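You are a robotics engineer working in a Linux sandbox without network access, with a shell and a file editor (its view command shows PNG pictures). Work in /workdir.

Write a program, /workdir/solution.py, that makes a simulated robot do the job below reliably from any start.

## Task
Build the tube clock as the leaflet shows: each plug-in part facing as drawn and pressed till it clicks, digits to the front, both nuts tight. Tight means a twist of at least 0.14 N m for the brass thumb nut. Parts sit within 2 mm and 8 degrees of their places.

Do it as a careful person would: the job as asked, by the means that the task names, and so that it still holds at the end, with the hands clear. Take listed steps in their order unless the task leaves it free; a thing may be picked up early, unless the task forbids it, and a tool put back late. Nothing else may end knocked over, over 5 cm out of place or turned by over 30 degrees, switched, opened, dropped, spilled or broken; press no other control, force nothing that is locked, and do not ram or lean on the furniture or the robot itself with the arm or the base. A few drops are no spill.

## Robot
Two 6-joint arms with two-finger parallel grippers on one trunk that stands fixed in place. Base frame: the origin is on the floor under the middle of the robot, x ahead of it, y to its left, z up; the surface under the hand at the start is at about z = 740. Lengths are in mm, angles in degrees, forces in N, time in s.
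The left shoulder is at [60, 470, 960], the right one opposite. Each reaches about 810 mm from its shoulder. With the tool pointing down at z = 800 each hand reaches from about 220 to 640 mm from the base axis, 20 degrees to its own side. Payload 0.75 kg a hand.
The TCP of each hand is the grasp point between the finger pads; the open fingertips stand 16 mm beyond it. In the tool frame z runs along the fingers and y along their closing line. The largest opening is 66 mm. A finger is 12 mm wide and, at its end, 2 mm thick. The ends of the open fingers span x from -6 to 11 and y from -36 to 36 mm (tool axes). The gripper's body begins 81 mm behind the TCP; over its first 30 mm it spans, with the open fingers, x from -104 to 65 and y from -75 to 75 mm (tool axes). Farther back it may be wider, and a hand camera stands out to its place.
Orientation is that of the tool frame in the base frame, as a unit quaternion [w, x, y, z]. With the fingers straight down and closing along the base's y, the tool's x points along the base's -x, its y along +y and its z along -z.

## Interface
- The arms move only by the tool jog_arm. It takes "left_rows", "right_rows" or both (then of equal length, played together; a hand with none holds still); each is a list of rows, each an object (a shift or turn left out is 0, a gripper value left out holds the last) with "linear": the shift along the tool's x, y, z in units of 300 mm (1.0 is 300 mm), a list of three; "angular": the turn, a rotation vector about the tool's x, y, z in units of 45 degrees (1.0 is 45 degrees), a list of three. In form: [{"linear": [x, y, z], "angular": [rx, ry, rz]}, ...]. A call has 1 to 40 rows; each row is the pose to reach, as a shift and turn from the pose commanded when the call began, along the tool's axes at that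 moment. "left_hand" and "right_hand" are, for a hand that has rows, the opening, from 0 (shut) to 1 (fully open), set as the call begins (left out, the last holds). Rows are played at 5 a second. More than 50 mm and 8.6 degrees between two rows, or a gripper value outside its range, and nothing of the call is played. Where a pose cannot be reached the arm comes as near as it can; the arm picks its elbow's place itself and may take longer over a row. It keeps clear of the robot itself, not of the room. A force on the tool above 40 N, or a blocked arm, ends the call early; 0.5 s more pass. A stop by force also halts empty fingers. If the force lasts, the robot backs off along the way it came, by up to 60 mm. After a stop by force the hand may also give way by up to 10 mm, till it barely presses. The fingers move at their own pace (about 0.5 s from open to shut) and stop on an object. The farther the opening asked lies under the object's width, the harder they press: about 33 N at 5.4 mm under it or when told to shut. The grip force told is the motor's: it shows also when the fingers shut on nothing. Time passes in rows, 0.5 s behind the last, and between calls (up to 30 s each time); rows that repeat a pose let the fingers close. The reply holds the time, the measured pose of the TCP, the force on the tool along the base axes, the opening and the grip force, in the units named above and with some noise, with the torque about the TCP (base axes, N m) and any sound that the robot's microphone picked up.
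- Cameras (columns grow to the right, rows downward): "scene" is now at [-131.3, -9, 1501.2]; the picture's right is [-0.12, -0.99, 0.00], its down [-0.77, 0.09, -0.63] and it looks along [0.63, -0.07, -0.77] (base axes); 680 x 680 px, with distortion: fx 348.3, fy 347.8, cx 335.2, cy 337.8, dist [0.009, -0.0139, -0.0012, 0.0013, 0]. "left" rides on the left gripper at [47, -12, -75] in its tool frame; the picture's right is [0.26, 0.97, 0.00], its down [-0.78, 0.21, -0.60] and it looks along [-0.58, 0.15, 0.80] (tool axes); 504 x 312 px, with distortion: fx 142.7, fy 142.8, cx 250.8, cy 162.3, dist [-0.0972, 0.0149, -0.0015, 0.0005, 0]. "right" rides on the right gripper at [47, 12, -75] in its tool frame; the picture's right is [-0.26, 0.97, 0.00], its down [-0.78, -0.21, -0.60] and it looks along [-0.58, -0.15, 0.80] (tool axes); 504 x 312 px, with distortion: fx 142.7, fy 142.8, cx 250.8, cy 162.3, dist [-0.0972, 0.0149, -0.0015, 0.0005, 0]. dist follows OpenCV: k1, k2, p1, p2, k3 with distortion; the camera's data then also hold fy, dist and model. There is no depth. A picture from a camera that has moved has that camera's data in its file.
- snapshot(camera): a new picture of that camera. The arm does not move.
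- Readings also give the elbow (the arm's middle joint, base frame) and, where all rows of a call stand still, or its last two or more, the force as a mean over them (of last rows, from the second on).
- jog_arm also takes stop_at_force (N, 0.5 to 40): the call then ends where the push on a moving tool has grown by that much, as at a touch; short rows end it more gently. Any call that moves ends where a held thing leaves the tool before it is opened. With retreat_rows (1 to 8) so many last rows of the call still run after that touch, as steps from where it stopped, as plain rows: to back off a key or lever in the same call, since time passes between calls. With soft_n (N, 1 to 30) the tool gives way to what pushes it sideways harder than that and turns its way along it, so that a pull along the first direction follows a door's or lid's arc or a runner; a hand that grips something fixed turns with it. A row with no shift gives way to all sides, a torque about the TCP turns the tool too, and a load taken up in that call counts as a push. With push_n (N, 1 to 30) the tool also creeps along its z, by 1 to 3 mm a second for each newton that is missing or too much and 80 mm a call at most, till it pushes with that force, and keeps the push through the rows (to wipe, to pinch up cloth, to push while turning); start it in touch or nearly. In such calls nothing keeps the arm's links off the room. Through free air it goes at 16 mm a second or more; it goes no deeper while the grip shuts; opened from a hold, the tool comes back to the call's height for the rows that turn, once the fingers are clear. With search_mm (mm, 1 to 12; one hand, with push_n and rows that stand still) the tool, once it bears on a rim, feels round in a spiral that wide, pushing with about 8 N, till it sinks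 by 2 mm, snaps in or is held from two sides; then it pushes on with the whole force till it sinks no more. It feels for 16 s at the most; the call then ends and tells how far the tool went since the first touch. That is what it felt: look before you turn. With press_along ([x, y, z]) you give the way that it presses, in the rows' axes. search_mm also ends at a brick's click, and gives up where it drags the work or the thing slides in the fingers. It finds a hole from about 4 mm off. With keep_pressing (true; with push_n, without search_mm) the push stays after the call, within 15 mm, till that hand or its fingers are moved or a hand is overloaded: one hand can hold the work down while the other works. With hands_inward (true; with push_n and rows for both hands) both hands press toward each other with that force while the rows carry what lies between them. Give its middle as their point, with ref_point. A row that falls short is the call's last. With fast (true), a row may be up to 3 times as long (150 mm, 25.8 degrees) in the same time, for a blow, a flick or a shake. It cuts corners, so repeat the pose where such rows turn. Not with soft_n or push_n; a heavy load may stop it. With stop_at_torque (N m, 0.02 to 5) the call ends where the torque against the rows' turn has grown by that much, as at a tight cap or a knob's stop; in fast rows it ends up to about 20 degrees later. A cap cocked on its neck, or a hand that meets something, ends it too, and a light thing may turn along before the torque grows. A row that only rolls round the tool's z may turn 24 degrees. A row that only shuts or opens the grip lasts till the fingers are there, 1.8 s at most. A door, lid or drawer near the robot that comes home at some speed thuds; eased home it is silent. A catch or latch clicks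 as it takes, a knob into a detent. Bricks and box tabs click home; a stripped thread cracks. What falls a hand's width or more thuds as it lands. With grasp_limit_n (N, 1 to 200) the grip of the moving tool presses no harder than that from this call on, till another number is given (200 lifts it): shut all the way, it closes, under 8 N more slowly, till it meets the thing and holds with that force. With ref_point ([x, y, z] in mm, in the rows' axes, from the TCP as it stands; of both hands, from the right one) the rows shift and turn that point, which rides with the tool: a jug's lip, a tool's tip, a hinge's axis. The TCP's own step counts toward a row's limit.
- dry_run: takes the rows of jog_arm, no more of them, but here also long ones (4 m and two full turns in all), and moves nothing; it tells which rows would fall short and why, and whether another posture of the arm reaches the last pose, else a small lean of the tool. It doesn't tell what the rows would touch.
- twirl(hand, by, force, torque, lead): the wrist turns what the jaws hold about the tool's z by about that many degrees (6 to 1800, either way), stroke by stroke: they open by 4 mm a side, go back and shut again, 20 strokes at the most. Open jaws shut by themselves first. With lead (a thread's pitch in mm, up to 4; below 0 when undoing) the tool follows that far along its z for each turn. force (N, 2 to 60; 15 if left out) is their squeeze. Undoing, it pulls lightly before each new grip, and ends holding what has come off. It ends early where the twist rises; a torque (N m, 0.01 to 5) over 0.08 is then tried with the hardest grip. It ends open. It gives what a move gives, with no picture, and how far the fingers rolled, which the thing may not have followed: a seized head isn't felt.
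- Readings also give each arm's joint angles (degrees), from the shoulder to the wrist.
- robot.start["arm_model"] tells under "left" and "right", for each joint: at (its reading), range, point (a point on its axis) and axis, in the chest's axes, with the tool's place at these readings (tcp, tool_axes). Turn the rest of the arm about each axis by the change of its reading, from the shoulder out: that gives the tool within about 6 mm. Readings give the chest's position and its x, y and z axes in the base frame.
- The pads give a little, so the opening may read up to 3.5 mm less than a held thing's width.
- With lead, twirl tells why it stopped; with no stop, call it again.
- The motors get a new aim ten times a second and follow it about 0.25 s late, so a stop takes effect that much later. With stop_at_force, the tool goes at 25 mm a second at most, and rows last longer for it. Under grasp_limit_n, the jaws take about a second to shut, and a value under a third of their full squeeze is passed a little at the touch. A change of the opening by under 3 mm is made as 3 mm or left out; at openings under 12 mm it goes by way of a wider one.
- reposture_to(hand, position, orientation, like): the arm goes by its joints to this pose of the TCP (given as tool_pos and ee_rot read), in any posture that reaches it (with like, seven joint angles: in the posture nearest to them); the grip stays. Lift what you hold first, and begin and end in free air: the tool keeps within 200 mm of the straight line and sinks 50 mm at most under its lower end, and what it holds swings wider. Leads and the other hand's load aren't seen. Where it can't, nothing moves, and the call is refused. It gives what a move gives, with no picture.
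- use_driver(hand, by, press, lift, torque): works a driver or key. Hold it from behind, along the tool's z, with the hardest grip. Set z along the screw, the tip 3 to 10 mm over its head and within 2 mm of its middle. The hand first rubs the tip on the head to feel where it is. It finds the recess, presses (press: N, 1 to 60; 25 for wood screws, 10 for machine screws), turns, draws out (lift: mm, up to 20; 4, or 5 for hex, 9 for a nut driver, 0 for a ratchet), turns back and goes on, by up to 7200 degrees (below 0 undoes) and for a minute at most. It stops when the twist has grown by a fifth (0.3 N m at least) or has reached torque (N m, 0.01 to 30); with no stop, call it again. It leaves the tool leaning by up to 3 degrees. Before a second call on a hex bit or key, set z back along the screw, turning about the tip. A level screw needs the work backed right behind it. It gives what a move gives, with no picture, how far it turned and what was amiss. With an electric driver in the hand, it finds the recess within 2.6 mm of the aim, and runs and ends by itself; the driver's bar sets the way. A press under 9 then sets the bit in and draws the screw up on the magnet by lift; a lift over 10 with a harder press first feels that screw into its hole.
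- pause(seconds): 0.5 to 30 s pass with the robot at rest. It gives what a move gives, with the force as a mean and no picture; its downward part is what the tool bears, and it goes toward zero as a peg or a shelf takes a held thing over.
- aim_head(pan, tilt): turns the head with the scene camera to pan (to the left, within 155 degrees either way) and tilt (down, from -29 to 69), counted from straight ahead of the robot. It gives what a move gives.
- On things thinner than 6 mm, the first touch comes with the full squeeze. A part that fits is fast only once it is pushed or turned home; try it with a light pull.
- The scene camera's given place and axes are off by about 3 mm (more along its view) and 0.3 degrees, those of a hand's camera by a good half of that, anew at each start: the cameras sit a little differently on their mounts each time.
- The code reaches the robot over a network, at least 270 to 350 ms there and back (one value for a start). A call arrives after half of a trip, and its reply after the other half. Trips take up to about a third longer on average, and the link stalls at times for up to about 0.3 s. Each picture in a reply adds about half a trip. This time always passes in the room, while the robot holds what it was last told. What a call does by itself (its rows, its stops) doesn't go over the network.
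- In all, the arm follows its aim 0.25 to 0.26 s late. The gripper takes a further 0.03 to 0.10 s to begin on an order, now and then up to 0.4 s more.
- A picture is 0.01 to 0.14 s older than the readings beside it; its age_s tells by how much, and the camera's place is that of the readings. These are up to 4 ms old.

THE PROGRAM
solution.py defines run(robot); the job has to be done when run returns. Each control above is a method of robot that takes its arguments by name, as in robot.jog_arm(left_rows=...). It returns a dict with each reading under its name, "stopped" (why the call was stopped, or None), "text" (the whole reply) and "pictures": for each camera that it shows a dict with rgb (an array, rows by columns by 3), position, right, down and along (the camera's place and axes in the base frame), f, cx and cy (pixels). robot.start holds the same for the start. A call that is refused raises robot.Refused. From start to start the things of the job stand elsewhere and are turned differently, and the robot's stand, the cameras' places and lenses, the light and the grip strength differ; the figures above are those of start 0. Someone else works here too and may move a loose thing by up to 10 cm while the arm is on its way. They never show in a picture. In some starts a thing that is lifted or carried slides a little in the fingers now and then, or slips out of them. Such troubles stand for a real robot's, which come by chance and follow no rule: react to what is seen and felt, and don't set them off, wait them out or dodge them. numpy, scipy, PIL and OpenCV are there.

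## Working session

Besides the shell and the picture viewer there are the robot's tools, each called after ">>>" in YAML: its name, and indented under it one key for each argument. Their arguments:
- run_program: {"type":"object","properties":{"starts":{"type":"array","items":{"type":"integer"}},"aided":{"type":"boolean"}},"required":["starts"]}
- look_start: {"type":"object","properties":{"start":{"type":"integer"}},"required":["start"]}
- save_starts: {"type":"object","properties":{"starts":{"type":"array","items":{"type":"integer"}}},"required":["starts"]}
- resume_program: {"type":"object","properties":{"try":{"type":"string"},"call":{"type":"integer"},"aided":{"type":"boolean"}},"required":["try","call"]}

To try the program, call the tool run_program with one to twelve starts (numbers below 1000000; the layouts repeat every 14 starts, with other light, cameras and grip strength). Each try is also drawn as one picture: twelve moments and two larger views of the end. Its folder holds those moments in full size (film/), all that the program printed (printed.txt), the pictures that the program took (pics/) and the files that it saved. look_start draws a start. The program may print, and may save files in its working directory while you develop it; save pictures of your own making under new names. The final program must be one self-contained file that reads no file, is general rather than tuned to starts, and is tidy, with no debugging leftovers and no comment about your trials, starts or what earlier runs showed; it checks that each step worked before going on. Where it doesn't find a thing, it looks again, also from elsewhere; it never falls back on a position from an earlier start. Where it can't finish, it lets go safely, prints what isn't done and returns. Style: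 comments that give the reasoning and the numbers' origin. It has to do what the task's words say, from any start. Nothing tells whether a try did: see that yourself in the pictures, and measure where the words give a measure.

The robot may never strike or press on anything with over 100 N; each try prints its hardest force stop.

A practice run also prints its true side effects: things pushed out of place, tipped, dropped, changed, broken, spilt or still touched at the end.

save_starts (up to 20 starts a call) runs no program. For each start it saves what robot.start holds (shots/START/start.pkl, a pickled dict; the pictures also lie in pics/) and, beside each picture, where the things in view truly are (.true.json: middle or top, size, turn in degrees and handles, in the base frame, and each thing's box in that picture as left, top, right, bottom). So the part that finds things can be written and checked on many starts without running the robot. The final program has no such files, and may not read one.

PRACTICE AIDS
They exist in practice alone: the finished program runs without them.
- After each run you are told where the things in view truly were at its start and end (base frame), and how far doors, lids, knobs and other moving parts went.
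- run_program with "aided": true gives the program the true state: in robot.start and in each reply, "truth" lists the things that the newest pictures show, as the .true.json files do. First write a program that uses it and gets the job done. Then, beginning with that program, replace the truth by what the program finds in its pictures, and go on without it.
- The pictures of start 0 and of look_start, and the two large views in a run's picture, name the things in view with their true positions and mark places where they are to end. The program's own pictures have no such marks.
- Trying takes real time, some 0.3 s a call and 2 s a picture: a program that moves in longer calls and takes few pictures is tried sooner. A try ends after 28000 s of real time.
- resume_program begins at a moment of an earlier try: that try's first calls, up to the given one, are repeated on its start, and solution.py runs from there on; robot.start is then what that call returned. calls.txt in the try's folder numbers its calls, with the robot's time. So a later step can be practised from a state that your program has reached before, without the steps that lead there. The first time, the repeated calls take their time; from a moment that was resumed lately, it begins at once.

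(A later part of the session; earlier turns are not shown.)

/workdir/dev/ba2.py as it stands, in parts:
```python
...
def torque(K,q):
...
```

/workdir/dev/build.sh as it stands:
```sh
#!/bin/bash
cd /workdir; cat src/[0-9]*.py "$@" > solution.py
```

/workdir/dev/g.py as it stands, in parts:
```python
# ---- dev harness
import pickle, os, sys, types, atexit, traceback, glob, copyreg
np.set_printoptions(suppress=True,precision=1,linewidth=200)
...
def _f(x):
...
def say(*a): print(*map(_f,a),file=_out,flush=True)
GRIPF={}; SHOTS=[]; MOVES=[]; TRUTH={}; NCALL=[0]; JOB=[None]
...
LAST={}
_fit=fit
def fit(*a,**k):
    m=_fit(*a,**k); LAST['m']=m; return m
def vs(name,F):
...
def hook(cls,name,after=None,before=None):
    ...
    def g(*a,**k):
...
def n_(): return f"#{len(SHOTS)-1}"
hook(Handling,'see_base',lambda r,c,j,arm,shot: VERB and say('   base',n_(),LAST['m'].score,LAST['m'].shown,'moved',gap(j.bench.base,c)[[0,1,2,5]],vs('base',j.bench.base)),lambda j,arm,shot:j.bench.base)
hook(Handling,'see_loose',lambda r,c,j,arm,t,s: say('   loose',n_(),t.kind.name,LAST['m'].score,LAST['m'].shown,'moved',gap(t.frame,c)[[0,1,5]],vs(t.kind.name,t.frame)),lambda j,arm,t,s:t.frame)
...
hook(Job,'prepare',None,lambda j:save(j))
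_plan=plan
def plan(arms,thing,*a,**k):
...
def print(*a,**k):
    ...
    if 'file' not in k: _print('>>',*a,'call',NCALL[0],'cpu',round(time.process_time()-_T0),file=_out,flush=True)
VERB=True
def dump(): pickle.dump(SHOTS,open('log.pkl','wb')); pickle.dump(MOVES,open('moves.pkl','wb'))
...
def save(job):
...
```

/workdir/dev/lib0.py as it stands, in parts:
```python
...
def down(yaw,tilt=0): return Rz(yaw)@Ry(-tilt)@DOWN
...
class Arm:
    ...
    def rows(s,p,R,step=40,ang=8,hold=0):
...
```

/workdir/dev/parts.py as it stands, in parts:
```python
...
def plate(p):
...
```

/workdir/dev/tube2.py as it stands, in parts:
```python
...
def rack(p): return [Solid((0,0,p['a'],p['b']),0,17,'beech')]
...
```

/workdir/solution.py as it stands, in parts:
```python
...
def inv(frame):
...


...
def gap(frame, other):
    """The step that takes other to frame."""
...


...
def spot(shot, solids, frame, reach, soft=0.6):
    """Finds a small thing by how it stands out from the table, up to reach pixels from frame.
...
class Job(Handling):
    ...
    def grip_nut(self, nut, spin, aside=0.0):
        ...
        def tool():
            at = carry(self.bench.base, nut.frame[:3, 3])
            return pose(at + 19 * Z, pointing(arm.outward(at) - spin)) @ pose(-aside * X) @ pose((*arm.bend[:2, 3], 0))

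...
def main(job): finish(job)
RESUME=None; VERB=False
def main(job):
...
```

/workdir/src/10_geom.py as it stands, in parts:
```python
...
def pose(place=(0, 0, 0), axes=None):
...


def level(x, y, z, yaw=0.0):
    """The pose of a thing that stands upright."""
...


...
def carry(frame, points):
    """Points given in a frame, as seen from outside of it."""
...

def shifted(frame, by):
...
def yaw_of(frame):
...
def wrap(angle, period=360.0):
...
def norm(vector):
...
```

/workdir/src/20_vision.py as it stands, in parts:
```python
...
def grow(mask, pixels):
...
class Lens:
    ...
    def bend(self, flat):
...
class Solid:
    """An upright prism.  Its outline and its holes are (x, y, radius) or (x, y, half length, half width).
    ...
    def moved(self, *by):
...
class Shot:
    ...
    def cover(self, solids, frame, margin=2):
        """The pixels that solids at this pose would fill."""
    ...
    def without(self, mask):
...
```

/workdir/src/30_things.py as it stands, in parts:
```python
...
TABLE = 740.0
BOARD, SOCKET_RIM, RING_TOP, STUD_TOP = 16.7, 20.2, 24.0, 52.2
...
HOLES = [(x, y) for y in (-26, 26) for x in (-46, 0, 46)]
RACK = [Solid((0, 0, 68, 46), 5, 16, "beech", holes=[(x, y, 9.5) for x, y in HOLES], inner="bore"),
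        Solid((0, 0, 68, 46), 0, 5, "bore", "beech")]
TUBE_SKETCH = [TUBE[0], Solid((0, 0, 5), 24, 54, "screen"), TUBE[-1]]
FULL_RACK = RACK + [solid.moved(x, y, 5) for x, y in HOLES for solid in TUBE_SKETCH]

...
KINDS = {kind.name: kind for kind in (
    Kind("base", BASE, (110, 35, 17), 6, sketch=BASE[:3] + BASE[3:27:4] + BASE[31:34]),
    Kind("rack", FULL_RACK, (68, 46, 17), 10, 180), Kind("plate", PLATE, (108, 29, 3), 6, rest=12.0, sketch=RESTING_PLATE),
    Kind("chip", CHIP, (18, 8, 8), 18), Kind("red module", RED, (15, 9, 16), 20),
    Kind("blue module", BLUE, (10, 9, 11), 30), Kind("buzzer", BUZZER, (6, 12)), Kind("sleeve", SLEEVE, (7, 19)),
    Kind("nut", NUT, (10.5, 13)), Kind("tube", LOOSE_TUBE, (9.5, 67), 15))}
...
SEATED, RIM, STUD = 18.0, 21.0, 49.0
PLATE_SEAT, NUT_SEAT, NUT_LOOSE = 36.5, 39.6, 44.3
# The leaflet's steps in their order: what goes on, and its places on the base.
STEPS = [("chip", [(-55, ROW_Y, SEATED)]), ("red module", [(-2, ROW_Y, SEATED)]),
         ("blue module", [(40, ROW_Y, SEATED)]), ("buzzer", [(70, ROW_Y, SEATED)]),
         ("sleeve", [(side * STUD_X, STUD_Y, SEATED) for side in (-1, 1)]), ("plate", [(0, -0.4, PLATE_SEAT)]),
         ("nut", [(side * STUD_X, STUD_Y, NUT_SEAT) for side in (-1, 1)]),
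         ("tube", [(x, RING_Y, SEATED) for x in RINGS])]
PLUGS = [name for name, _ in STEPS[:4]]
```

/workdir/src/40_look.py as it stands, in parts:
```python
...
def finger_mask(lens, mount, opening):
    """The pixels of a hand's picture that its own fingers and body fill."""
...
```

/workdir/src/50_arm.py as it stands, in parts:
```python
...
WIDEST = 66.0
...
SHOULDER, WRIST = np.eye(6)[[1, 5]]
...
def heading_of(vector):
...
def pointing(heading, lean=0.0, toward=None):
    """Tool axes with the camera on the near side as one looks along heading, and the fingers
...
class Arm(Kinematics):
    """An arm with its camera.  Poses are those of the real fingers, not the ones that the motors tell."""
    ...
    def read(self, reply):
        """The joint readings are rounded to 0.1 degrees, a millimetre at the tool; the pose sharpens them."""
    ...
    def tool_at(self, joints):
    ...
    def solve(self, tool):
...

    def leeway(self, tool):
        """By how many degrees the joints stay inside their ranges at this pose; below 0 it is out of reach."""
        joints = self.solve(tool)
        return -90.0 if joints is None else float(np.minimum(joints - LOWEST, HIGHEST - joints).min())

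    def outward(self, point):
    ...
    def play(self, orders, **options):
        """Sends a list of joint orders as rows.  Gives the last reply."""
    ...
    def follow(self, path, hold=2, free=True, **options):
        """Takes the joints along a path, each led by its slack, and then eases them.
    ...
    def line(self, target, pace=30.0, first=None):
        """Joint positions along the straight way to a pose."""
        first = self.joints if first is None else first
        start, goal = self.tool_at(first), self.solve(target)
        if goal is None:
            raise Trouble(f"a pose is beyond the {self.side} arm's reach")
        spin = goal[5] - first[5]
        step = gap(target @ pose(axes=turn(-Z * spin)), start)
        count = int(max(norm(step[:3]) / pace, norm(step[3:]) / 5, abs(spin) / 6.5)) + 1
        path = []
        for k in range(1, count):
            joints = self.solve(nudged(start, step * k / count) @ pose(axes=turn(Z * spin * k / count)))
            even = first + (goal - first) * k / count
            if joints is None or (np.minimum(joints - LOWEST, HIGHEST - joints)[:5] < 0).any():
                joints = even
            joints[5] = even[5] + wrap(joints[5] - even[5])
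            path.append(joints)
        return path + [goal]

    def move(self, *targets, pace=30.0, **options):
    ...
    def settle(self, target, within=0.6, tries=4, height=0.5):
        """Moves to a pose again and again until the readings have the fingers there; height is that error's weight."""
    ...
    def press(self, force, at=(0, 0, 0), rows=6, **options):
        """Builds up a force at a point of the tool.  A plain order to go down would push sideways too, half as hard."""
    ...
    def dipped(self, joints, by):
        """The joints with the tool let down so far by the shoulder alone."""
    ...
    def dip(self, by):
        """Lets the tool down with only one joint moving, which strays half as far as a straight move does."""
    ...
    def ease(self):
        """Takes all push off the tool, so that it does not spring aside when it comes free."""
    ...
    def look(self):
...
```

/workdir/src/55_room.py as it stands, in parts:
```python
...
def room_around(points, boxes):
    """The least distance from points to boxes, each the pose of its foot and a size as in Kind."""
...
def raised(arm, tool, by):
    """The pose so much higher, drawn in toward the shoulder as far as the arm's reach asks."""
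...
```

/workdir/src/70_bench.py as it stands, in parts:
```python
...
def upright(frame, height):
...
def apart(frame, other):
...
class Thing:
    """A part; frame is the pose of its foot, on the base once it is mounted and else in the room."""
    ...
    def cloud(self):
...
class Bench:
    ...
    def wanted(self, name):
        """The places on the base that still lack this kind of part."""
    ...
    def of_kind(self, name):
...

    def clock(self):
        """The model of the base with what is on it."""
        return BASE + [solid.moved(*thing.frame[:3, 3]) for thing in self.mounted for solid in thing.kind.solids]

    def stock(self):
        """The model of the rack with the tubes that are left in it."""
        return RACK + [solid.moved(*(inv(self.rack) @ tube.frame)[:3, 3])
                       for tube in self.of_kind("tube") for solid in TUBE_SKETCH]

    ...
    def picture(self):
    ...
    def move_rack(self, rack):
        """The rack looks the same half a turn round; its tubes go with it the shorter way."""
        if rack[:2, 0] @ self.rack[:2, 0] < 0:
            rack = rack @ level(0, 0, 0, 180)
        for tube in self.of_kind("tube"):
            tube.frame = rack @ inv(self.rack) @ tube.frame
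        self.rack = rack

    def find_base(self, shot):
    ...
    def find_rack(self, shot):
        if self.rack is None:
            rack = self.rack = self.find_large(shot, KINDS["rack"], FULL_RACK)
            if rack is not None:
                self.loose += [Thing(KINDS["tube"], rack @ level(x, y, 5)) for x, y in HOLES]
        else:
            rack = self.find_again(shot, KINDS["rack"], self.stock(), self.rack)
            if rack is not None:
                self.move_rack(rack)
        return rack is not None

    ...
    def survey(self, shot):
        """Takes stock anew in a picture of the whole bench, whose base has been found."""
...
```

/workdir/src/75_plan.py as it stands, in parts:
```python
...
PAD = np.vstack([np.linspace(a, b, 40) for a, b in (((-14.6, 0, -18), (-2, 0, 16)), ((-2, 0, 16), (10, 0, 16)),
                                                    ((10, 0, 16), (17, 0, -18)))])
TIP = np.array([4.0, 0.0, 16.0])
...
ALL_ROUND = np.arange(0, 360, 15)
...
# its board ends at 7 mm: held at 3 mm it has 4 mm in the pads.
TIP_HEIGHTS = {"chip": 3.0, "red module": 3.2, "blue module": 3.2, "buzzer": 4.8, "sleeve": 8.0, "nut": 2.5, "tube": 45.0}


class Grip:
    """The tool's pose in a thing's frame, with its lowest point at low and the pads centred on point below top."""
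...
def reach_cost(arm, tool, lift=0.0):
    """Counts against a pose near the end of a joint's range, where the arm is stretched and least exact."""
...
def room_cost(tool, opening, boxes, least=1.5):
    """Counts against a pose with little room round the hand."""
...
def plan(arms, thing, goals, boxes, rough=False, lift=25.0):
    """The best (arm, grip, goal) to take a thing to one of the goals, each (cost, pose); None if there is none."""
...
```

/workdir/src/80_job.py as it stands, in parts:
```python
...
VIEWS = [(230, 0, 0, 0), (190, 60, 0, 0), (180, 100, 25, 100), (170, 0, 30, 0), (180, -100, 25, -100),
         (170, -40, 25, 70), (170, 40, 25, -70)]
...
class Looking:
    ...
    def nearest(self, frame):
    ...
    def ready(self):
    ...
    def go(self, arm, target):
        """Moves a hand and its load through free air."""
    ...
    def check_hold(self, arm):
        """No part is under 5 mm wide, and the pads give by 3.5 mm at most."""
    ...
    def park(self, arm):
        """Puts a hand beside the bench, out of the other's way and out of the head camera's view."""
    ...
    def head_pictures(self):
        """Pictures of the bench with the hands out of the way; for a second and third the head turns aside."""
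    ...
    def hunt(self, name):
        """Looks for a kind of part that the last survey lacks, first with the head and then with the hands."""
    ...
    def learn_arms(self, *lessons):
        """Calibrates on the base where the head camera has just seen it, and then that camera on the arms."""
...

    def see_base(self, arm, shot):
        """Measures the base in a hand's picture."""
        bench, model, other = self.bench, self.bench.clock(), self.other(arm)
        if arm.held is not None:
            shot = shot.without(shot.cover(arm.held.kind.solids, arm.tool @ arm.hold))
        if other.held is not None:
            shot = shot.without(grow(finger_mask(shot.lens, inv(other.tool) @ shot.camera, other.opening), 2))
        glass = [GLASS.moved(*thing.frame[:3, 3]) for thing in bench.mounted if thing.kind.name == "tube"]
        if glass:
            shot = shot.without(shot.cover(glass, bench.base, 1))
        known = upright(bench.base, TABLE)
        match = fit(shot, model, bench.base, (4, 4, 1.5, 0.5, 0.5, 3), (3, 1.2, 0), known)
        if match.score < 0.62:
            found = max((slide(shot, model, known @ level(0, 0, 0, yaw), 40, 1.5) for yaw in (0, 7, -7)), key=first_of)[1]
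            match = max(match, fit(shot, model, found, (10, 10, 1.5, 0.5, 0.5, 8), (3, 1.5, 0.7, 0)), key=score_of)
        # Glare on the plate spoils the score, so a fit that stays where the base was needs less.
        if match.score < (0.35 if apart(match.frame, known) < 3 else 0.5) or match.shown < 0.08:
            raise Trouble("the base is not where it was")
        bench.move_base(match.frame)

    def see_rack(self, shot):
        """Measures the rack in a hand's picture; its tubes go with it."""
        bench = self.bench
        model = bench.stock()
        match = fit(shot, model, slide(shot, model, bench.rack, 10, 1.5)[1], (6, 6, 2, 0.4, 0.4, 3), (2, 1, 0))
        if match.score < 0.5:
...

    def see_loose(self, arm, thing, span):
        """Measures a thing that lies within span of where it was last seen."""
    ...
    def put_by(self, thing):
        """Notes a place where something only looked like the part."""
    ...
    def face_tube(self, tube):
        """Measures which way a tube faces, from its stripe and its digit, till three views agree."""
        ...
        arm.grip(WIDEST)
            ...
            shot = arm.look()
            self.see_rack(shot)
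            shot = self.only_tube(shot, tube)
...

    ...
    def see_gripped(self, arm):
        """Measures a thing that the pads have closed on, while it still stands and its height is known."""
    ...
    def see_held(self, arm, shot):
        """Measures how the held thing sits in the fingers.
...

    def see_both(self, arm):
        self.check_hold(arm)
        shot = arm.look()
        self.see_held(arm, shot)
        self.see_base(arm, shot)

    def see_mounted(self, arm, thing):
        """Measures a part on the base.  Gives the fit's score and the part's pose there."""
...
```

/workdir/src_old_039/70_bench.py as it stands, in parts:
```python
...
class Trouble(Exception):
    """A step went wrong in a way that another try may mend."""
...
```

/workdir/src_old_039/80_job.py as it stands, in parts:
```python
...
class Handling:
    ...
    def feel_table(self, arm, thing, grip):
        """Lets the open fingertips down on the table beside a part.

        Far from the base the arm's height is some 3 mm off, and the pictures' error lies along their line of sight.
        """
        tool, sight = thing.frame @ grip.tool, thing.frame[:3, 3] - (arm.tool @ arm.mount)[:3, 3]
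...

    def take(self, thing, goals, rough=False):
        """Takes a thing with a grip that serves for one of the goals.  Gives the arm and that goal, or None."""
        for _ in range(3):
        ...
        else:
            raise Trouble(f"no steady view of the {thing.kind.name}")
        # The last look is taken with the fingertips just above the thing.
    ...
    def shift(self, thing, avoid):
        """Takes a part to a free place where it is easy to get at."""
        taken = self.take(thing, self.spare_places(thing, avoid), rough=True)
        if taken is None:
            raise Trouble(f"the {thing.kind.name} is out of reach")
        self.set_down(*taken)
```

```bash
cd /workdir && python - <<'EOF'
def sub(fn, old, new, count=1):
    s=open(fn).read(); assert old in s, (fn, old); open(fn,'w').write(s.replace(old,new,count))
sub('src/70_bench.py','''    def clock(self):''','''    def racked(self):
        return [tube for tube in self.of_kind("tube") if not tube.perched]

    def clock(self):''')
sub('src/70_bench.py','''        return RACK + [solid.moved(*(inv(self.rack) @ tube.frame)[:3, 3])
                       for tube in self.of_kind("tube") for solid in TUBE_SKETCH]''','''        return RACK + [solid.moved(*(inv(self.rack) @ tube.frame)[:3, 3]) for tube in self.racked() for solid in TUBE_SKETCH]''')
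sub('src/70_bench.py','''        for tube in self.of_kind("tube"):
            tube.frame = rack''','''        for tube in self.racked():
            tube.frame = rack''')
sub('src/80_job.py','''    def see_base(self, arm, shot):
        """Measures the base in a hand's picture."""
        bench, model, other = self.bench, self.bench.clock(), self.other(arm)
        if arm.held is not None:
            shot = shot.without(shot.cover(arm.held.kind.solids, arm.tool @ arm.hold))
        if other.held is not None:
            shot = shot.without(grow(finger_mask(shot.lens, inv(other.tool) @ shot.camera, other.opening), 2))
''','''    def past_hands(self, arm, shot):
        """A hand's picture without its load and without the other hand, where that holds on near by."""
        other = self.other(arm)
        if arm.held is not None:
            shot = shot.without(shot.cover(arm.held.kind.solids, arm.tool @ arm.hold))
        if other.held is not None:
            shot = shot.without(grow(finger_mask(shot.lens, inv(other.tool) @ shot.camera, other.opening), 2))
        return shot

    def see_base(self, arm, shot):
        """Measures the base in a hand's picture."""
        bench, model, shot = self.bench, self.bench.clock(), self.past_hands(arm, shot)
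''')
sub('src/80_job.py','''    def see_rack(self, shot):
        """Measures the rack in a hand's picture; its tubes go with it."""
        bench = self.bench
        model = bench.stock()
''','''    def see_rack(self, arm, shot):
        """Measures the rack in a hand's picture; its tubes go with it."""
        bench, model, shot = self.bench, self.bench.stock(), self.past_hands(arm, shot)
''')
sub('src/80_job.py','self.see_rack(shot)','self.see_rack(arm, shot)')
sub('src/80_job.py','''    def see_both(self, arm):
        self.check_hold(arm)
        shot = arm.look()
        self.see_held(arm, shot)
        self.see_base(arm, shot)
''','''    def see_both(self, arm, holder):
        """Measures the held thing and the base or the rack in one picture, so that the arm's errors cancel."""
        self.check_hold(arm)
        shot = arm.look()
        self.see_held(arm, shot)
        (self.see_base if holder == "base" else self.see_rack)(arm, shot)
''')
sub('src/30_things.py','PLATE_SEAT, NUT_SEAT, NUT_LOOSE = 36.5, 39.6, 44.3','PLATE_SEAT, PLATE_TOP, NUT_SEAT, NUT_LOOSE = 36.5, 39.5, 39.6, 44.3')
EOF
git mv 2>/dev/null; mv src/80_job.py src/80_looking.py
cat > src/82_handling.py <<'EOF'


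# ----------------------------------------------------------------------------
# Handling: taking, letting down into openings, and letting go.
# ----------------------------------------------------------------------------

# Where a part is aimed in one try after another, in units of its play: twice at the middle, then round it.
PECKS = 1.4 * np.array([(0, 0), (0, 0), (1, 0), (-1, 0), (0, 1), (0, -1), (0, 0), (2, 0), (-2, 0), (1, 1), (-1, -1),
                        (1, -1), (-1, 1), (0, 0)])


class Mouth:
    """An opening or a stud of the base or the rack, as the pose there of a part whose foot just meets it."""

    def __init__(self, bench, holder, seat, height, play):
        self.bench, self.holder, self.play = bench, holder, play
        self.place, self.aside = pose((*seat[:2, 3], height), seat), (0, 0)

    @property
    def frame(self):
        return getattr(self.bench, self.holder) @ shifted(self.place, (*self.aside, 0))

    def tool(self, arm, above):
        return shifted(self.frame, above * Z) @ inv(arm.hold)

    def feet(self, arm, tool):
        return carry(inv(self.frame) @ tool @ arm.hold, arm.held.kind.feet) - arm.held.kind.feet

    def depth(self, arm):
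        """How far the held part is in; the plate counts by the hole that is held up most."""
        return -self.feet(arm, arm.tool)[:, 2].max()


class Handling(Looking):
    def take(self, thing, goals, rough=False):
        """Takes a thing with a grip that serves for one of the goals.  Gives the arm and that goal, or None."""
        for _ in range(4):
            choice = plan(self.ready(), thing, goals, self.bench.boxes(thing), rough)
            if choice is None:
                return None
            arm, grip, goal = choice
            if self.approach(arm, thing, grip):
                self.close_on(arm, thing, grip)
                arm.move(raised(arm, arm.tool, 15), pace=5, free=False)
                arm.move(raised(arm, arm.tool, 15), pace=8)
                self.check_hold(arm)
                return arm, goal
        raise Trouble(f"no steady view of the {thing.kind.name}")

    def approach(self, arm, thing, grip):
        """Brings the open fingers over a thing, looking twice.  Tells whether the grip still serves."""
        planned = thing.frame
        # The last look is taken with the fingertips just above the thing.
        close = pose(Z * (6 + thing.kind.size[-1] - carry(grip.tool, TIP)[2]) / grip.tool[2, 2])
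        arm.grip(grip.opening)
        self.go(arm, thing.frame @ grip.tool @ pose(-50 * Z))
        for span in (30, 8):
            self.see_loose(arm, thing, span)
            tool = thing.frame @ grip.tool
            if (abs(gap(thing.frame, planned)[5]) > 12 or arm.leeway(tool) < 0
                    or room_cost(tool, grip.opening, self.bench.boxes(thing), 0) == np.inf):
                return False
            arm.settle(tool @ close, 1.2, 1 if span > 8 else 2)
        return True

    def feel_table(self, arm, thing, grip):
        """Lets the open fingertips down on the table beside a part.

        Far from the base the arm's height is some 3 mm off, and the pictures' error lies along their line of sight.
        """
        tool, sight = thing.frame @ grip.tool, thing.frame[:3, 3] - (arm.tool @ arm.mount)[:3, 3]
        arm.move(tool, shifted(tool, Z * (thing.frame[2, 3] - 6 - carry(tool, PAD)[:, 2].min())), pace=4, free=False)
        felt = carry(arm.tool, PAD)[:, 2].min()
        thing.frame = shifted(thing.frame, sight * np.clip(felt - thing.frame[2, 3], -5, 3) / sight[2])

    def close_on(self, arm, thing, grip):
        name = thing.kind.name
        if name in TIP_HEIGHTS and name != "tube" and not thing.perched:
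            self.feel_table(arm, thing, grip)
        tool = thing.frame @ grip.tool
        arm.move(tool, pace=4, free=False)
        # Closing shakes the joints loose and the hand may sink, which matters where the pads have only 4 mm to hold.
        for attempt in range(4):
            if attempt:
                arm.grip(grip.opening)
            arm.settle(tool, 0.9, 3, height=1.5)
            before = arm.tool
            arm.grip(0)
            if max(abs(frame[2, 3] - tool[2, 3]) for frame in (before, arm.tool)) < (2.5 if name in DEEP_GRIPS else 1.2):
                break
        # The pads give by 3.5 mm at most.
        if not -4.5 < arm.opening - grip.width < 2:
            self.let_go(arm, max(grip.opening - arm.opening, 3))
            self.put_by(thing)
            raise Trouble(f"the {name} is not square between the fingers")
        arm.held, arm.grasp, arm.emptied, arm.hold = thing, grip, False, inv(arm.tool) @ thing.frame
        # The pads have drawn the thing to their middle.
        arm.hold[1, 3] = inv(grip.tool)[1, 3]
        if thing in self.bench.loose:
            self.bench.loose.remove(thing)
        self.see_gripped(arm)

    def let_go(self, arm, gape=8):
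        arm.ease()
        arm.grip(min(arm.opening + gape, WIDEST))
        arm.held = None
        arm.move(arm.tool @ pose(-14 * Z), pace=4, free=False)
        arm.move(arm.tool @ pose(-36 * Z), pace=12)

    def hover(self, arm, mouth):
        """Brings the held part just over a mouth."""
        self.go(arm, mouth.tool(arm, 25))
        for above in (8, 3.5):
            self.see_both(arm, mouth.holder)
            arm.move(mouth.tool(arm, above), pace=6)

    def lift_off(self, arm, mouth):
        if mouth.depth(arm) > -1.2:
            arm.ease()
            arm.move(shifted(arm.tool, Z * (mouth.depth(arm) + 3.5)), pace=3, free=False)

    def pecks(self, arm, mouth):
        """Shifts a mouth's aim from try to try, with a new picture before every other one."""
        for count, aside in enumerate(PECKS):
            if count and count % 2 == 0:
                self.lift_off(arm, mouth)
                self.see_both(arm, mouth.holder)
            mouth.aside = aside * mouth.play
            yield count
        raise Trouble(f"the {arm.held.kind.name} does not go into its place")

    def land(self, arm, mouth, depth):
        """Lets the held part down by that depth below a mouth.  Gives how far it got.

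        The joints stick and slip by a millimetre, so the hand tries poses in the air till one of them is right.
        """
        self.lift_off(arm, mouth)
        for tries in range(14):
            above = -mouth.depth(arm)
            miss = np.linalg.norm(mouth.feet(arm, arm.tool_at(arm.dipped(arm.joints, above)))[:, :2], axis=1).max()
            if miss < mouth.play * (1 + 0.08 * tries) and 1.2 < above < 6:
                break
            goal = arm.line(mouth.tool(arm, 0))[-1]
            arm.follow([arm.dipped(goal, -above if 2 < above < 5 else -3.5)], free=above > 1.2)
        self.check_hold(arm)
        arm.dip(depth - mouth.depth(arm))
        arm.pushed = True
        return mouth.depth(arm)

    def lower(self, arm, mouth, depth):
        """Takes the held part on down by steps, as long as it follows.  A step that is blocked pushes with 7 N."""
        while mouth.depth(arm) < depth - 1.5:
            goal = min(mouth.depth(arm) + 7, depth + 1)
            arm.move(mouth.tool(arm, -goal), pace=3, free=False)
            self.check_hold(arm)
            if goal > depth or mouth.depth(arm) < goal - 4:
                break

    def insert(self, arm, mouth, depth):
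        """Takes the held part into a hole or over a stud, and on to that depth."""
        self.hover(arm, mouth)
        for _ in self.pecks(arm, mouth):
            if self.land(arm, mouth, 4) > 1.5:
                self.lower(arm, mouth, min(depth, 6.5))
                # A part that stands on the edge may have slid up in the fingers instead.
                self.see_both(arm, mouth.holder)
                if mouth.depth(arm) > min(0.5 * depth, 3.2):
                    return self.lower(arm, mouth, depth)

    def set_down(self, arm, goal):
        """Lowers the held thing on to a level place, 3 mm farther than it should go, or a tube into the rack."""
        bench, thing = self.bench, arm.held
        if thing.kind.name == "tube":
            mouth = Mouth(bench, "rack", inv(bench.rack) @ goal, RACK_TOP, 0.5)
            self.insert(arm, mouth, RACK_TOP - RACK_FLOOR)
            goal = shifted(mouth.frame, Z * (RACK_FLOOR - RACK_TOP))
        else:
            self.go(arm, shifted(goal @ inv(arm.hold), 18 * Z))
            arm.settle(shifted(goal @ inv(arm.hold), 14 * Z), 1.0, 2)
            self.check_hold(arm)
            arm.move(shifted(goal @ inv(arm.hold), -3 * Z), pace=3, free=False)
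        thing.frame = upright(arm.tool @ arm.hold, goal[2, 3])
        if thing.kind.name == "base":
            bench.base = thing.frame
        else:
            bench.loose.append(thing)
        self.let_go(arm, 14)

    def spare_places(self, thing, avoid):
        """Goals for a part: on the open table with room round them and within easy reach, or the rack's free holes."""
        bench = self.bench
        if thing.kind.name == "tube":
            holes = [bench.rack @ level(x, y, RACK_FLOOR) for x, y in HOLES]
            return [(0.02 * apart(hole, pose(self.nearest(hole).shoulder)), hole @ level(0, 0, 0, yaw)) for hole in holes
                    for yaw in ALL_ROUND if all(apart(hole, other.frame) > 15 for other in bench.loose if other is not thing)]
        boxes = bench.boxes(thing) + [(avoid, (130, 55, 20))] + [(pose(place), (12, 10)) for place in bench.clutter]
        places = [np.array([x, y, TABLE]) for x in range(290, 521, 25) for y in range(-375, 276, 25)]
        places = [place for place in places if room_around(place[None] + 5 * Z, boxes) > 38
                  and min(norm((place - arm.shoulder)[:2]) for arm in self.ready()) < 540]
        places.sort(key=lambda place: norm(place - thing.frame[:3, 3]))
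        return [(0.01 * norm(place - thing.frame[:3, 3]), level(*place, yaw)) for place in places[:12] for yaw in ALL_ROUND[::2]]

    def shift(self, thing, avoid):
        """Takes a part to a free place where it is easy to get at."""
        taken = self.take(thing, self.spare_places(thing, avoid), rough=True)
        if taken is None:
            self.put_by(thing)
            raise Trouble(f"the {thing.kind.name} is out of reach")
        self.set_down(*taken)

    def put_back(self, arm):
        """Sets the held thing down on a free place, or else where it came from."""
        thing, boxes = arm.held, self.bench.boxes(arm.held)
        goals = [] if thing.kind.large else self.spare_places(thing, self.bench.base)
        goals = [(cost + reach_cost(arm, goal @ inv(arm.hold), 20), goal) for cost, goal in goals + [(20, thing.frame)]]
        goals = [(cost + room_cost(goal @ inv(arm.hold), arm.opening + 14, boxes, 0), goal)
                 for cost, goal in sorted(goals, key=first_of)[:30] if cost < np.inf]
        self.set_down(arm, min(goals + [(1e3, thing.frame)], key=first_of)[1])

    def clear_hands(self):
        """Gets both hands empty and up from the work."""
        for arm in self.arms:
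            if arm.held in self.bench.mounted:
                self.let_go(arm, 14)
            elif not arm.parked:
                arm.ease()
                arm.move(raised(arm, arm.tool, 40), pace=6, free=False)
                self.check_hold(arm)
                if arm.held is not None:
                    self.put_back(arm)
EOF
cat > src/85_steps.py <<'EOF'


# ----------------------------------------------------------------------------
# The job.
# ----------------------------------------------------------------------------

# Where the base is built on: across the robot, digits toward it, near enough for both arms to reach all of it.
WORK_PLACE = (300.0, -20.0, -90.0)
# How nearly a part is aimed: about the play between it and its socket, hole or stud.
PLAY = {"sleeve": 0.6, "plate": 0.45, "nut": 0.6, "tube": 0.8}


class Job(Handling):
    def prepare(self):
        """Calibrates the arms and brings the base to where both can work on it."""
        first = self.nearest(self.bench.base)
        if first not in self.ready():
            self.learn_arms((first, VIEWS))
        if apart(self.bench.base, level(*WORK_PLACE[:2], 0)) > 90 or abs(wrap(yaw_of(self.bench.base) - WORK_PLACE[2])) > 12:
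            self.place_base()
            self.survey()
        self.learn_arms(*((arm, VIEWS[3:6] if arm in self.ready() else VIEWS) for arm in (first, self.other(first))))

    def place_base(self):
        bench = self.bench

        def in_the_way(place):
            return [thing for thing in bench.loose
                    if room_around(carry(thing.frame, thing.cloud()), [(place, (110, 35, 50))]) < 18]

        def cost(place):
            off = gap(place, level(*WORK_PLACE[:2], TABLE, WORK_PLACE[2]))
            return 0.2 * abs(off[0]) + 0.15 * abs(off[1]) + 0.2 * abs(off[5]) + 12 * len(in_the_way(place))

        x, y, yaw = WORK_PLACE
        place = min((level(x + dx, y + dy, TABLE, yaw + turned) for dx in range(0, 61, 15) for dy in range(-40, 61, 20)
                     for turned in (0, -10, 10)), key=cost)
        for thing in in_the_way(place):
            self.shift(thing, place)
        taken = self.take(Thing(KINDS["base"], upright(bench.base, TABLE)), [(0, place)])
        if taken is None:
            raise Trouble("the base is out of reach")
        self.see_held(taken[0], taken[0].look())
        self.set_down(*taken)

    def fetch(self, name):
        """Takes up a part of this kind.  Gives the arm and the part's pose on the base."""
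        bench = self.bench
        if not bench.of_kind(name):
            self.hunt(name)
        # The near row of tubes goes first, as it hides the far one.
        thing = min(bench.of_kind(name), key=lambda thing: (not thing.perched, thing.frame[0, 3]))
        for _ in range(3):
            if thing in bench.racked():
                self.face_tube(thing)
            base = upright(bench.base, TABLE)
            taken = self.take(thing, [(self.seat_cost(name, seat), base @ seat @ level(0, 0, 0, yaw))
                                      for seat in bench.wanted(name) for yaw in (ALL_ROUND if thing.kind.round else [0])])
            if taken is not None:
                return taken[0], inv(base) @ taken[1]
            self.shift(thing, base)
        raise Trouble(f"no grip for the {name}")

    def seat_cost(self, name, seat):
        """A tube's seat beside another tube suits few grips, so it is filled as soon as one does."""
        beside = any(thing.kind.name == "tube" and apart(thing.frame, seat) < 30 for thing in self.bench.mounted)
        return 4.0 if name == "tube" and not beside else 0.0

    def book(self, thing, seat, height):
        thing.frame = pose((*seat[:2, 3], height))
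        self.bench.mounted.append(thing)

    def push_home(self, arm, at, forces):
        """Presses harder and harder till the click."""
        for force in forces:
            if "snap" in self.link.heard:
                break
            arm.press(-Z * force, at)
        return "snap" in self.link.heard

    def set_module(self, arm, seat):
        """Sets a module into its socket, where it stands 2 mm lower than on the rim."""
        socket, rim = Mouth(self.bench, "base", seat, RIM, 0.4), Mouth(self.bench, "base", shifted(seat, 2.5 * Y), RIM, 1.0)
        self.hover(arm, rim)
        # Pictures leave the module's height in doubt along their line of sight, so it is felt on the rim first.
        higher = np.clip(self.land(arm, rim, 4), -2.5, 3.0)
        frame = arm.tool @ arm.hold
        sight = frame[:3, 3] - (arm.tool @ arm.mount)[:3, 3]
        arm.hold = arm.taken = inv(arm.tool) @ shifted(frame, sight * higher / sight[2])
        for _ in self.pecks(arm, socket):
            self.land(arm, socket, 3)
            # The socket rubs; more than 5 N would tip a module that stands on the rim.
            arm.press(-4 * Z, TIP)
            # Fingertips that end low on the module meet the rim before it is down.
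            if socket.depth(arm) > np.clip(carry(inv(arm.hold), PAD)[:, 2].min() - 0.8, 0.8, 1.5):
                return

    def set_tube(self, arm, seat):
        """Takes a tube through its hole in the plate and into the ring under that."""
        self.insert(arm, Mouth(self.bench, "base", seat, PLATE_TOP, PLAY["tube"]), PLATE_TOP - RIM)
        ring = Mouth(self.bench, "base", seat, RING_TOP, 0.5)
        for count in self.pecks(arm, ring):
            if count:
                self.land(arm, ring, 4)
            arm.press(-8 * Z, TIP)
            if ring.depth(arm) > 2.3:
                return

    def plug_in(self, arm, seat):
        """Sets a module or a tube into its socket and presses it till it clicks."""
        bench, thing, self.link.heard = self.bench, arm.held, ""
        tube = thing.kind.name == "tube"
        (self.set_tube if tube else self.set_module)(arm, seat)
        if self.push_home(arm, TIP, (16, 21) if tube else (10,)):
            self.book(thing, seat, SEATED)
            return self.let_go(arm)
        # The fingers cannot follow a module into its socket, so the last push comes from above.
        thing.frame = bench.base @ shifted(seat, Z)
        bench.loose.append(thing)
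        self.let_go(arm)
        self.press_on(arm, carry(seat, Z * thing.kind.size[-1]), (8, 15, 21, 28))
        if "snap" not in self.link.heard:
            raise Trouble(f"the {thing.kind.name} does not click home")
        bench.loose.remove(thing)
        self.book(thing, seat, SEATED)

    def press_on(self, arm, point, forces):
        """Presses with the shut fingertips on a point of the clock."""
        arm.grip(0)
        self.see_base(arm, arm.look())
        axes = (inv(self.bench.base) @ arm.tool)[:3, :3]
        tool = self.bench.base @ Grip(point[:2], axes, point[2], point[2] + 3, 0, 0, 0).tool
        arm.move(shifted(tool, 8 * Z), pace=10)
        arm.settle(shifted(tool, 6 * Z), 0.8, 3)
        arm.move(shifted(tool, -2 * Z), pace=3, free=False)
        self.push_home(arm, TIP, forces)
        arm.ease()
        arm.move(arm.tool @ pose(-40 * Z), pace=8, free=False)

    def slip_on(self, arm, seat):
        """Lets a sleeve, the plate or a nut down over the studs.  A nut stops where its thread begins."""
        thing = arm.held
        rest = NUT_LOOSE if thing.kind.name == "nut" else seat[2, 3]
        self.insert(arm, Mouth(self.bench, "base", seat, STUD, PLAY[thing.kind.name]), STUD - rest)
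        self.book(thing, seat, rest)
        self.let_go(arm, 16)

    def bed_plate(self, arm, plate):
        """The plate may hang askew on a stud; a light push beside that stud lets it drop."""
        for _ in range(3):
            holes = carry(self.see_mounted(arm, plate)[1], plate.kind.feet)
            high = holes[holes[:, 2].argmax()]
            if high[2] < PLATE_SEAT + 2.5:
                return
            self.link.heard = ""
            self.press_on(arm, np.array([0.85 * high[0], 12, PLATE_TOP]), (3,))
        raise Trouble("the plate does not lie flat on the sleeves")

    def mount(self, name):
        arm, seat = self.fetch(name)
        thing = arm.held
        if name in PLUGS or name == "tube":
            self.plug_in(arm, seat)
        else:
            self.slip_on(arm, seat)
        if name == "plate":
            self.bed_plate(arm, thing)
        print(f"{name}: in place")

    def nuts(self):
        return [thing for thing in self.bench.mounted if thing.kind.name == "nut"]

    def grip_nut(self, nut, spin, aside=0.0):
        """Grips a nut from straight above at a spin of the wrist, so many mm off the wrist's axis."""
        arm = self.nearest(self.bench.base @ nut.frame)

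        def tool():
            at = carry(self.bench.base, nut.frame[:3, 3])
            return pose(at + 18.5 * Z, pointing(arm.outward(at) - spin)) @ pose(-aside * X) @ pose((*arm.bend[:2, 3], 0))

        if norm(gap(arm.tool, tool())[:3]) > 20:
            arm.grip(34)
            self.go(arm, shifted(tool(), 22 * Z))
        else:
            arm.move(shifted(tool(), 4 * Z))
        self.see_base(arm, arm.look())
        arm.move(tool(), pace=4, free=False)
        arm.settle(tool(), 0.8, 2)
        arm.grip(0)
        if abs(arm.opening - 19.5) > 2.5:
            self.let_go(arm, 34 - arm.opening)
            if arm.opening < 10 and not nut.snug:
                self.bench.mounted.remove(nut)
            raise Trouble("the nut is not between the fingers")
        arm.held, arm.emptied, arm.hold = nut, False, inv(arm.tool) @ self.bench.base @ nut.frame
        return arm

    def run_down(self, nut):
        """Turns a nut down by strokes of the wrist till it meets the plate.  A stroke fills one call's 40 rows."""
        for _ in range(12):
            arm = self.grip_nut(nut, -150)
            stroke = [arm.joints + angle * WRIST for angle in np.arange(1, 40) * 7.7]
            nut.snug = "torque" in str(arm.follow(stroke, hold=0, free=False, stop_at_torque=0.06)["stopped"])
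            arm.ease()
            arm.grip(34)
            arm.held = None
            # The thread's pitch is 0.75 mm.
            nut.frame[2, 3] = max(nut.frame[2, 3] - 0.75 * (arm.joints[5] - stroke[0][5]) / 360, NUT_SEAT)
            if nut.snug:
                return arm.move(arm.tool @ pose(-40 * Z), pace=8)
        raise Trouble("the nut does not come down")

    def hold_clock(self, nut, heading):
        """Holds the clock by a nut, with the hand leaning away from the other one."""
        bench = self.bench
        arm, grip = self.nearest(bench.base @ nut.frame), Grip((0, 0), pointing(heading, 35), 2.5, 13, 21, 14, 0)
        arm.grip(grip.opening)
        self.go(arm, pose((bench.base @ nut.frame)[:3, 3]) @ grip.tool @ pose(-25 * Z))
        self.see_base(arm, arm.look())
        tool = pose((bench.base @ nut.frame)[:3, 3]) @ grip.tool
        arm.move(tool, pace=4, free=False)
        arm.settle(tool, 0.8, 2)
        arm.grip(0)
        arm.held, arm.emptied, arm.hold = nut, False, inv(grip.tool)
        return arm

    def tighten(self, nut, far_nut):
        """Tightens a nut while the other hand holds the clock by the other one; the base alone turns at 0.16 N m."""
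        place, far = (self.bench.base @ thing.frame for thing in (nut, far_nut))
        heading = heading_of((place - far)[:3, 3])
        helper = self.hold_clock(far_nut, heading)
        # The hand's short side, the camera's, faces the other hand as far as the wrist's range allows.
        arm = self.grip_nut(nut, np.clip(wrap(self.nearest(place).outward(place[:3, 3]) - heading) - 40, -165, 85), 1.5)
        twists = []
        while len(twists) < 16 and sum(twists[-2:]) < 2 * 0.25:
            arm.play([arm.order + 5 * WRIST] * 4)
            twists.append(arm.torque[2])
        self.let_go(arm, 14)
        self.let_go(helper, 14)
        reached = np.convolve(twists, (0.5, 0.5)).max()
        nut.snug, nut.tight = reached > 0.11, reached > 0.15
        if not nut.tight:
            raise Trouble("the nut slips in the fingers" if nut.snug else "the nut is not down yet")
        nut.frame[2, 3] = NUT_SEAT
        print(f"nut: tight at {reached:.2f} N m")

    def build(self):
        """Does what is left of the leaflet's steps, in their order."""
        self.survey()
        if len(self.ready()) < 2:
            self.prepare()
        for name, _ in STEPS:
            while True:
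                # A nut is run down at once, as it lies loose on its stud.
                for nut in self.nuts():
                    if not nut.snug:
                        self.run_down(nut)
                if not self.bench.wanted(name):
                    break
                self.mount(name)
            if name == "nut":
                for nut, far_nut in (self.nuts(), self.nuts()[::-1]):
                    if not nut.tight:
                        self.tighten(nut, far_nut)
        for arm in self.arms:
            self.park(arm)

    def left_to_do(self):
        left = [f"{len(self.bench.wanted(name))} x {name}" for name, _ in STEPS if self.bench.wanted(name)]
        return left + ["tightening a nut"] * (2 - sum(nut.tight for nut in self.nuts()))
EOF
cat > src/90_run.py <<'EOF'


def finish(job):
    """Builds on after each trouble, till the same step has failed six times."""
    failures, left = 0, None
    while failures < 6:
        try:
            job.clear_hands()
            job.build()
            return print("The clock is built.")
        except (Trouble, job.link.robot.Refused) as trouble:
            print(f"Trouble: {trouble}.")
            failures, left = failures + 1 if job.left_to_do() == left else 1, job.left_to_do()
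    try:
        job.clear_hands()
        for arm in job.arms:
            job.park(arm)
    except (Trouble, job.link.robot.Refused) as trouble:
        print(f"Trouble: {trouble}.")
    print("Not done: " + ", ".join(job.left_to_do()) + ".")
EOF
python - <<'EOF'
def sub(fn, old, new, count=1):
    s=open(fn).read(); assert old in s, (fn, old); open(fn,'w').write(s.replace(old,new,count))
sub('/workdir/src/75_plan.py','''"tube": 45.0}
''','''"tube": 45.0}
DEEP_GRIPS = ("sleeve", "tube", "plate")
''')
sub('/workdir/src/30_things.py','''RACK = [Solid((0, 0, 68, 46), 5, 16, "beech", holes=[(x, y, 9.5) for x, y in HOLES], inner="bore"),
        Solid((0, 0, 68, 46), 0, 5, "bore", "beech")]''','''RACK_FLOOR, RACK_TOP = 5.0, 16.0
RACK = [Solid((0, 0, 68, 46), RACK_FLOOR, RACK_TOP, "beech", holes=[(x, y, 9.5) for x, y in HOLES], inner="bore"),
        Solid((0, 0, 68, 46), 0, RACK_FLOOR, "bore", "beech")]''')
sub('/workdir/src/30_things.py','solid.moved(x, y, 5)','solid.moved(x, y, RACK_FLOOR)')
sub('/workdir/src/70_bench.py','level(x, y, 5)','level(x, y, RACK_FLOOR)')
sub('/workdir/src/85_steps.py','''            self.let_go(arm, 34 - arm.opening)
            if arm.opening < 10 and not nut.snug:
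                self.bench.mounted.remove(nut)
''','''            if arm.opening < 10 and not nut.snug:
                self.bench.mounted.remove(nut)
            self.let_go(arm, 34 - arm.opening)
''')
EOF
```

```text
(no output)
```

```bash
cd /workdir && python - <<'EOF'
def sub(fn, old, new, count=1):
    s=open(fn).read(); assert old in s, (fn, old); open(fn,'w').write(s.replace(old,new,count))
sub('src/85_steps.py','at + 18.5 * Z','at + 19 * Z')
sub('src/50_arm.py','''        start, goal = self.tool_at(first), self.solve(target)
        if goal is None:
            raise Trouble(f"a pose is beyond the {self.side} arm's reach")
''','''        start, goal = self.tool_at(first), self.joints_for(target)
''')
sub('src/50_arm.py','''    def leeway(self, tool):''','''    def joints_for(self, tool):
        joints = self.solve(tool)
        if joints is None:
            raise Trouble(f"a pose is beyond the {self.side} arm's reach")
        return joints

    def leeway(self, tool):''')
sub('src/82_handling.py','arm.line(mouth.tool(arm, 0))[-1]','arm.joints_for(mouth.tool(arm, 0))')
sub('src/82_handling.py','''        thing, boxes = arm.held, self.bench.boxes(arm.held)
        goals = [] if thing.kind.large else self.spare_places(thing, self.bench.base)
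''','''        bench, thing = self.bench, arm.held
        if thing.kind.name != "base":
            shot = next(self.head_pictures())
            bench.find_base(shot)
            bench.find_rack(shot)
        goals, boxes = [] if thing.kind.large else self.spare_places(thing, bench.base), bench.boxes(thing)
''')
sub('src/82_handling.py','''            elif not arm.parked:
                arm.ease()
                arm.move(raised(arm, arm.tool, 40), pace=6, free=False)
                self.check_hold(arm)
                if arm.held is not None:
                    self.put_back(arm)
''','''            elif not arm.parked:
                arm.ease()
                arm.move(raised(arm, arm.tool, 40), pace=6, free=False)
            self.check_hold(arm)
            if arm.held is not None:
                self.put_back(arm)
''')
sub('src/90_run.py','''            job.clear_hands()
            job.build()''','''            if failures:
                job.clear_hands()
            job.build()''')
s=open('dev/g.py').read()
a=s.index("hook(Handling,'see_base'"); b=s.index("_plan=plan")
new='''hook(Looking,'see_base',lambda r,c,j,arm,shot: (VERB or LAST['m'].score<.6 or norm(gap(j.bench.base,c)[:3])>2.5) and say('   base',n_(),LAST['m'].score,LAST['m'].shown,'moved',gap(j.bench.base,c)[[0,1,2,5]],vs('base',j.bench.base)),lambda j,arm,shot:j.bench.base)
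def _ms(): return ' '.join('%.2f'%m.score for m in ALLM[-4:])
hook(Looking,'see_loose',lambda r,c,j,arm,t,s: say('   loose',n_(),t.kind.name,_ms(),'spot %.2f'%max(SPOTS+[0]),'moved',gap(t.frame,c)[[0,1,5]],vs(t.kind.name,t.frame)),lambda j,arm,t,s:(ALLM.clear(),SPOTS.clear(),t.frame)[2])
hook(Looking,'see_held',lambda r,c,j,arm,shot: say('   held',n_(),r,*(['moved',gap(arm.hold,c)] if arm.hold is not c else []),vs(arm.held.kind.name,arm.tool@arm.hold)),lambda j,arm,shot:arm.hold)
hook(Looking,'survey',lambda r,c,j: say('survey',n_(),'base',vs('base',j.bench.base),'|'.join(t.kind.name[:4]+' '+_v(t) for t in j.bench.loose if t.kind.name!='tube'),'rack',j.bench.rack is not None and vs('rack',j.bench.rack)))
def _v(t):
    s=vs(t.kind.name,t.frame); return s.replace('err ','') if s else str(_f(t.frame[:2,3]))
hook(Looking,'hunt',lambda r,c,j,name: say('hunt found',n_(),[_v(t) for t in j.bench.of_kind(name)]),lambda j,name:say('== hunt',name,NCALL[0]))
hook(Handling,'take',lambda r,c,j,t,*a,**k: r and say('  took',t.kind.name,'open',r[0].opening,'grip',GRIPF[r[0].side],'call',NCALL[0]))
hook(Looking,'face_tube',lambda r,c,j,t: say('  face',n_(),len(SHOTS)-c,'views',LAST['m'].score,vs('tube',t.frame)),lambda j,t:len(SHOTS))
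hook(Arm,'press',lambda r,c,arm,F,*a,**k: say('   press',-F[2],'F',arm.force,'moved',gap(arm.tool,c)[:3],arm.held and 'z %.1f'%((inv(JOB[0].bench.base)@arm.tool@arm.hold)[2,3])),lambda arm,*a,**k:arm.tool)
_play=Arm.play
def _play2(self,*a,**k):
    r=_play(self,*a,**k)
    if sys._getframe(1).f_code.co_name=='tighten': TW.append(self.torque[2])
    return r
Arm.play=_play2; TW=[]
hook(Looking,'see_rack',lambda r,c,j,arm,shot: (VERB or LAST['m'].score<.62) and say('   rack',n_(),LAST['m'].score,LAST['m'].shown,vs('rack',j.bench.rack),'z',j.bench.rack[2,3]-740))
hook(Looking,'learn_arm',lambda r,c,j,arm,v: say('learn',arm.side,len(arm.views),'blur',arm.lens.blur,'mount',arm.mount[:3,3]-arm.told_mount[:3,3],'off',arm.offsets,'stand',arm.stand,vs('base',j.bench.base)))
hook(Looking,'see_mounted',lambda r,c,j,arm,t: say('  mounted',n_(),t.kind.name,r[0],gap(r[1],t.frame),'true',vs(t.kind.name,j.bench.base@t.frame)))
hook(Handling,'land',lambda r,c,j,arm,m,d: say('  land',np.array(m.aside),NCALL[0]-c,'calls depth',r,'at',m.feet(arm,arm.tool)[:,:2]),lambda *a:NCALL[0])
hook(Handling,'lower',lambda r,c,j,arm,m,d: say('  lower',d,'depth',m.depth(arm),'F',arm.force))
hook(Handling,'feel_table',lambda r,c,j,arm,t,g: say('   table',arm.side,t.frame[2,3]-c[2,3],vs(t.kind.name,t.frame)),lambda j,arm,t,g:t.frame)
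hook(Looking,'see_gripped',lambda r,c,j,arm: say('   gripped',n_(),LAST['m'].score,'moved',gap(arm.hold,c)[[0,1,2,5]],'tip',carry(inv(arm.hold),PAD)[:,2].min(),vs(arm.held.kind.name,arm.tool@arm.hold)),lambda j,arm:arm.hold)
def nuts_(): return [(t['foot_top_z'][0],t['yaw']) for t in TRUTH.get('last') or [] if 'nut' in t['name']]
hook(Job,'run_down',lambda r,c,j,*a: say('  down',NCALL[0]-c,'calls',nuts_()),lambda *a:NCALL[0])
hook(Job,'hold_clock',lambda r,c,j,*a: say('  helper',r.opening,nuts_(),[t['yaw'] for t in TRUTH.get('last') or [] if 'clock base' in t['name']]))
hook(Handling,'let_go',lambda r,c,j,*a: TW and (say('   T',*['%.2f'%t for t in TW]),TW.clear()))
def _rec(job):
    say('== recover call',NCALL[0],'last shot',n_(),'last scores',_ms()); say(*[l.strip()[19:] for l in EXC[-1].split('\\n') if 'File' in l and not l.endswith('in g')][-5:]); save(job)
hook(Handling,'clear_hands',None,_rec)
EXC=['']
def _ti(self,*a): Exception.__init__(self,*a); EXC.append(''.join(traceback.format_stack()[:-1]))
Trouble.__init__=_ti
hook(Job,'prepare',None,lambda j:save(j))
'''
s=s[:a]+new+s[b:]
s=s.replace("m=_fit(*a,**k); LAST['m']=m; return m","m=_fit(*a,**k); LAST['m']=m; ALLM.append(m); del ALLM[:-6]; return m\nALLM=[]; SPOTS=[]\n_spot=spot\ndef spot(*a,**k):\n    r=_spot(*a,**k); SPOTS.append(r[0]); return r")
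s=s.replace("VERB=True","VERB=False")
open('dev/g.py','w').write(s)
EOF
dev/build.sh dev/g.py && python -c "import solution" && rm -f out.txt; python -m pyflakes solution.py 2>/dev/null | head
```

```text
Traceback (most recent call last):
  File "<string>", line 1, in <module>
    import solution
  File "/workdir/solution.py", line 2225, in <module>
    _out=open('out.txt','w'); _T0=time.process_time()
                                  ^^^^
NameError: name 'time' is not defined. Did you forget to import 'time'?
```

```bash
cd /workdir && sed -i 's/^import pickle, os/import time, pickle, os/' dev/g.py && dev/build.sh dev/g.py && python -c "import solution" && rm -f out.txt
```

```text
(no output)
```

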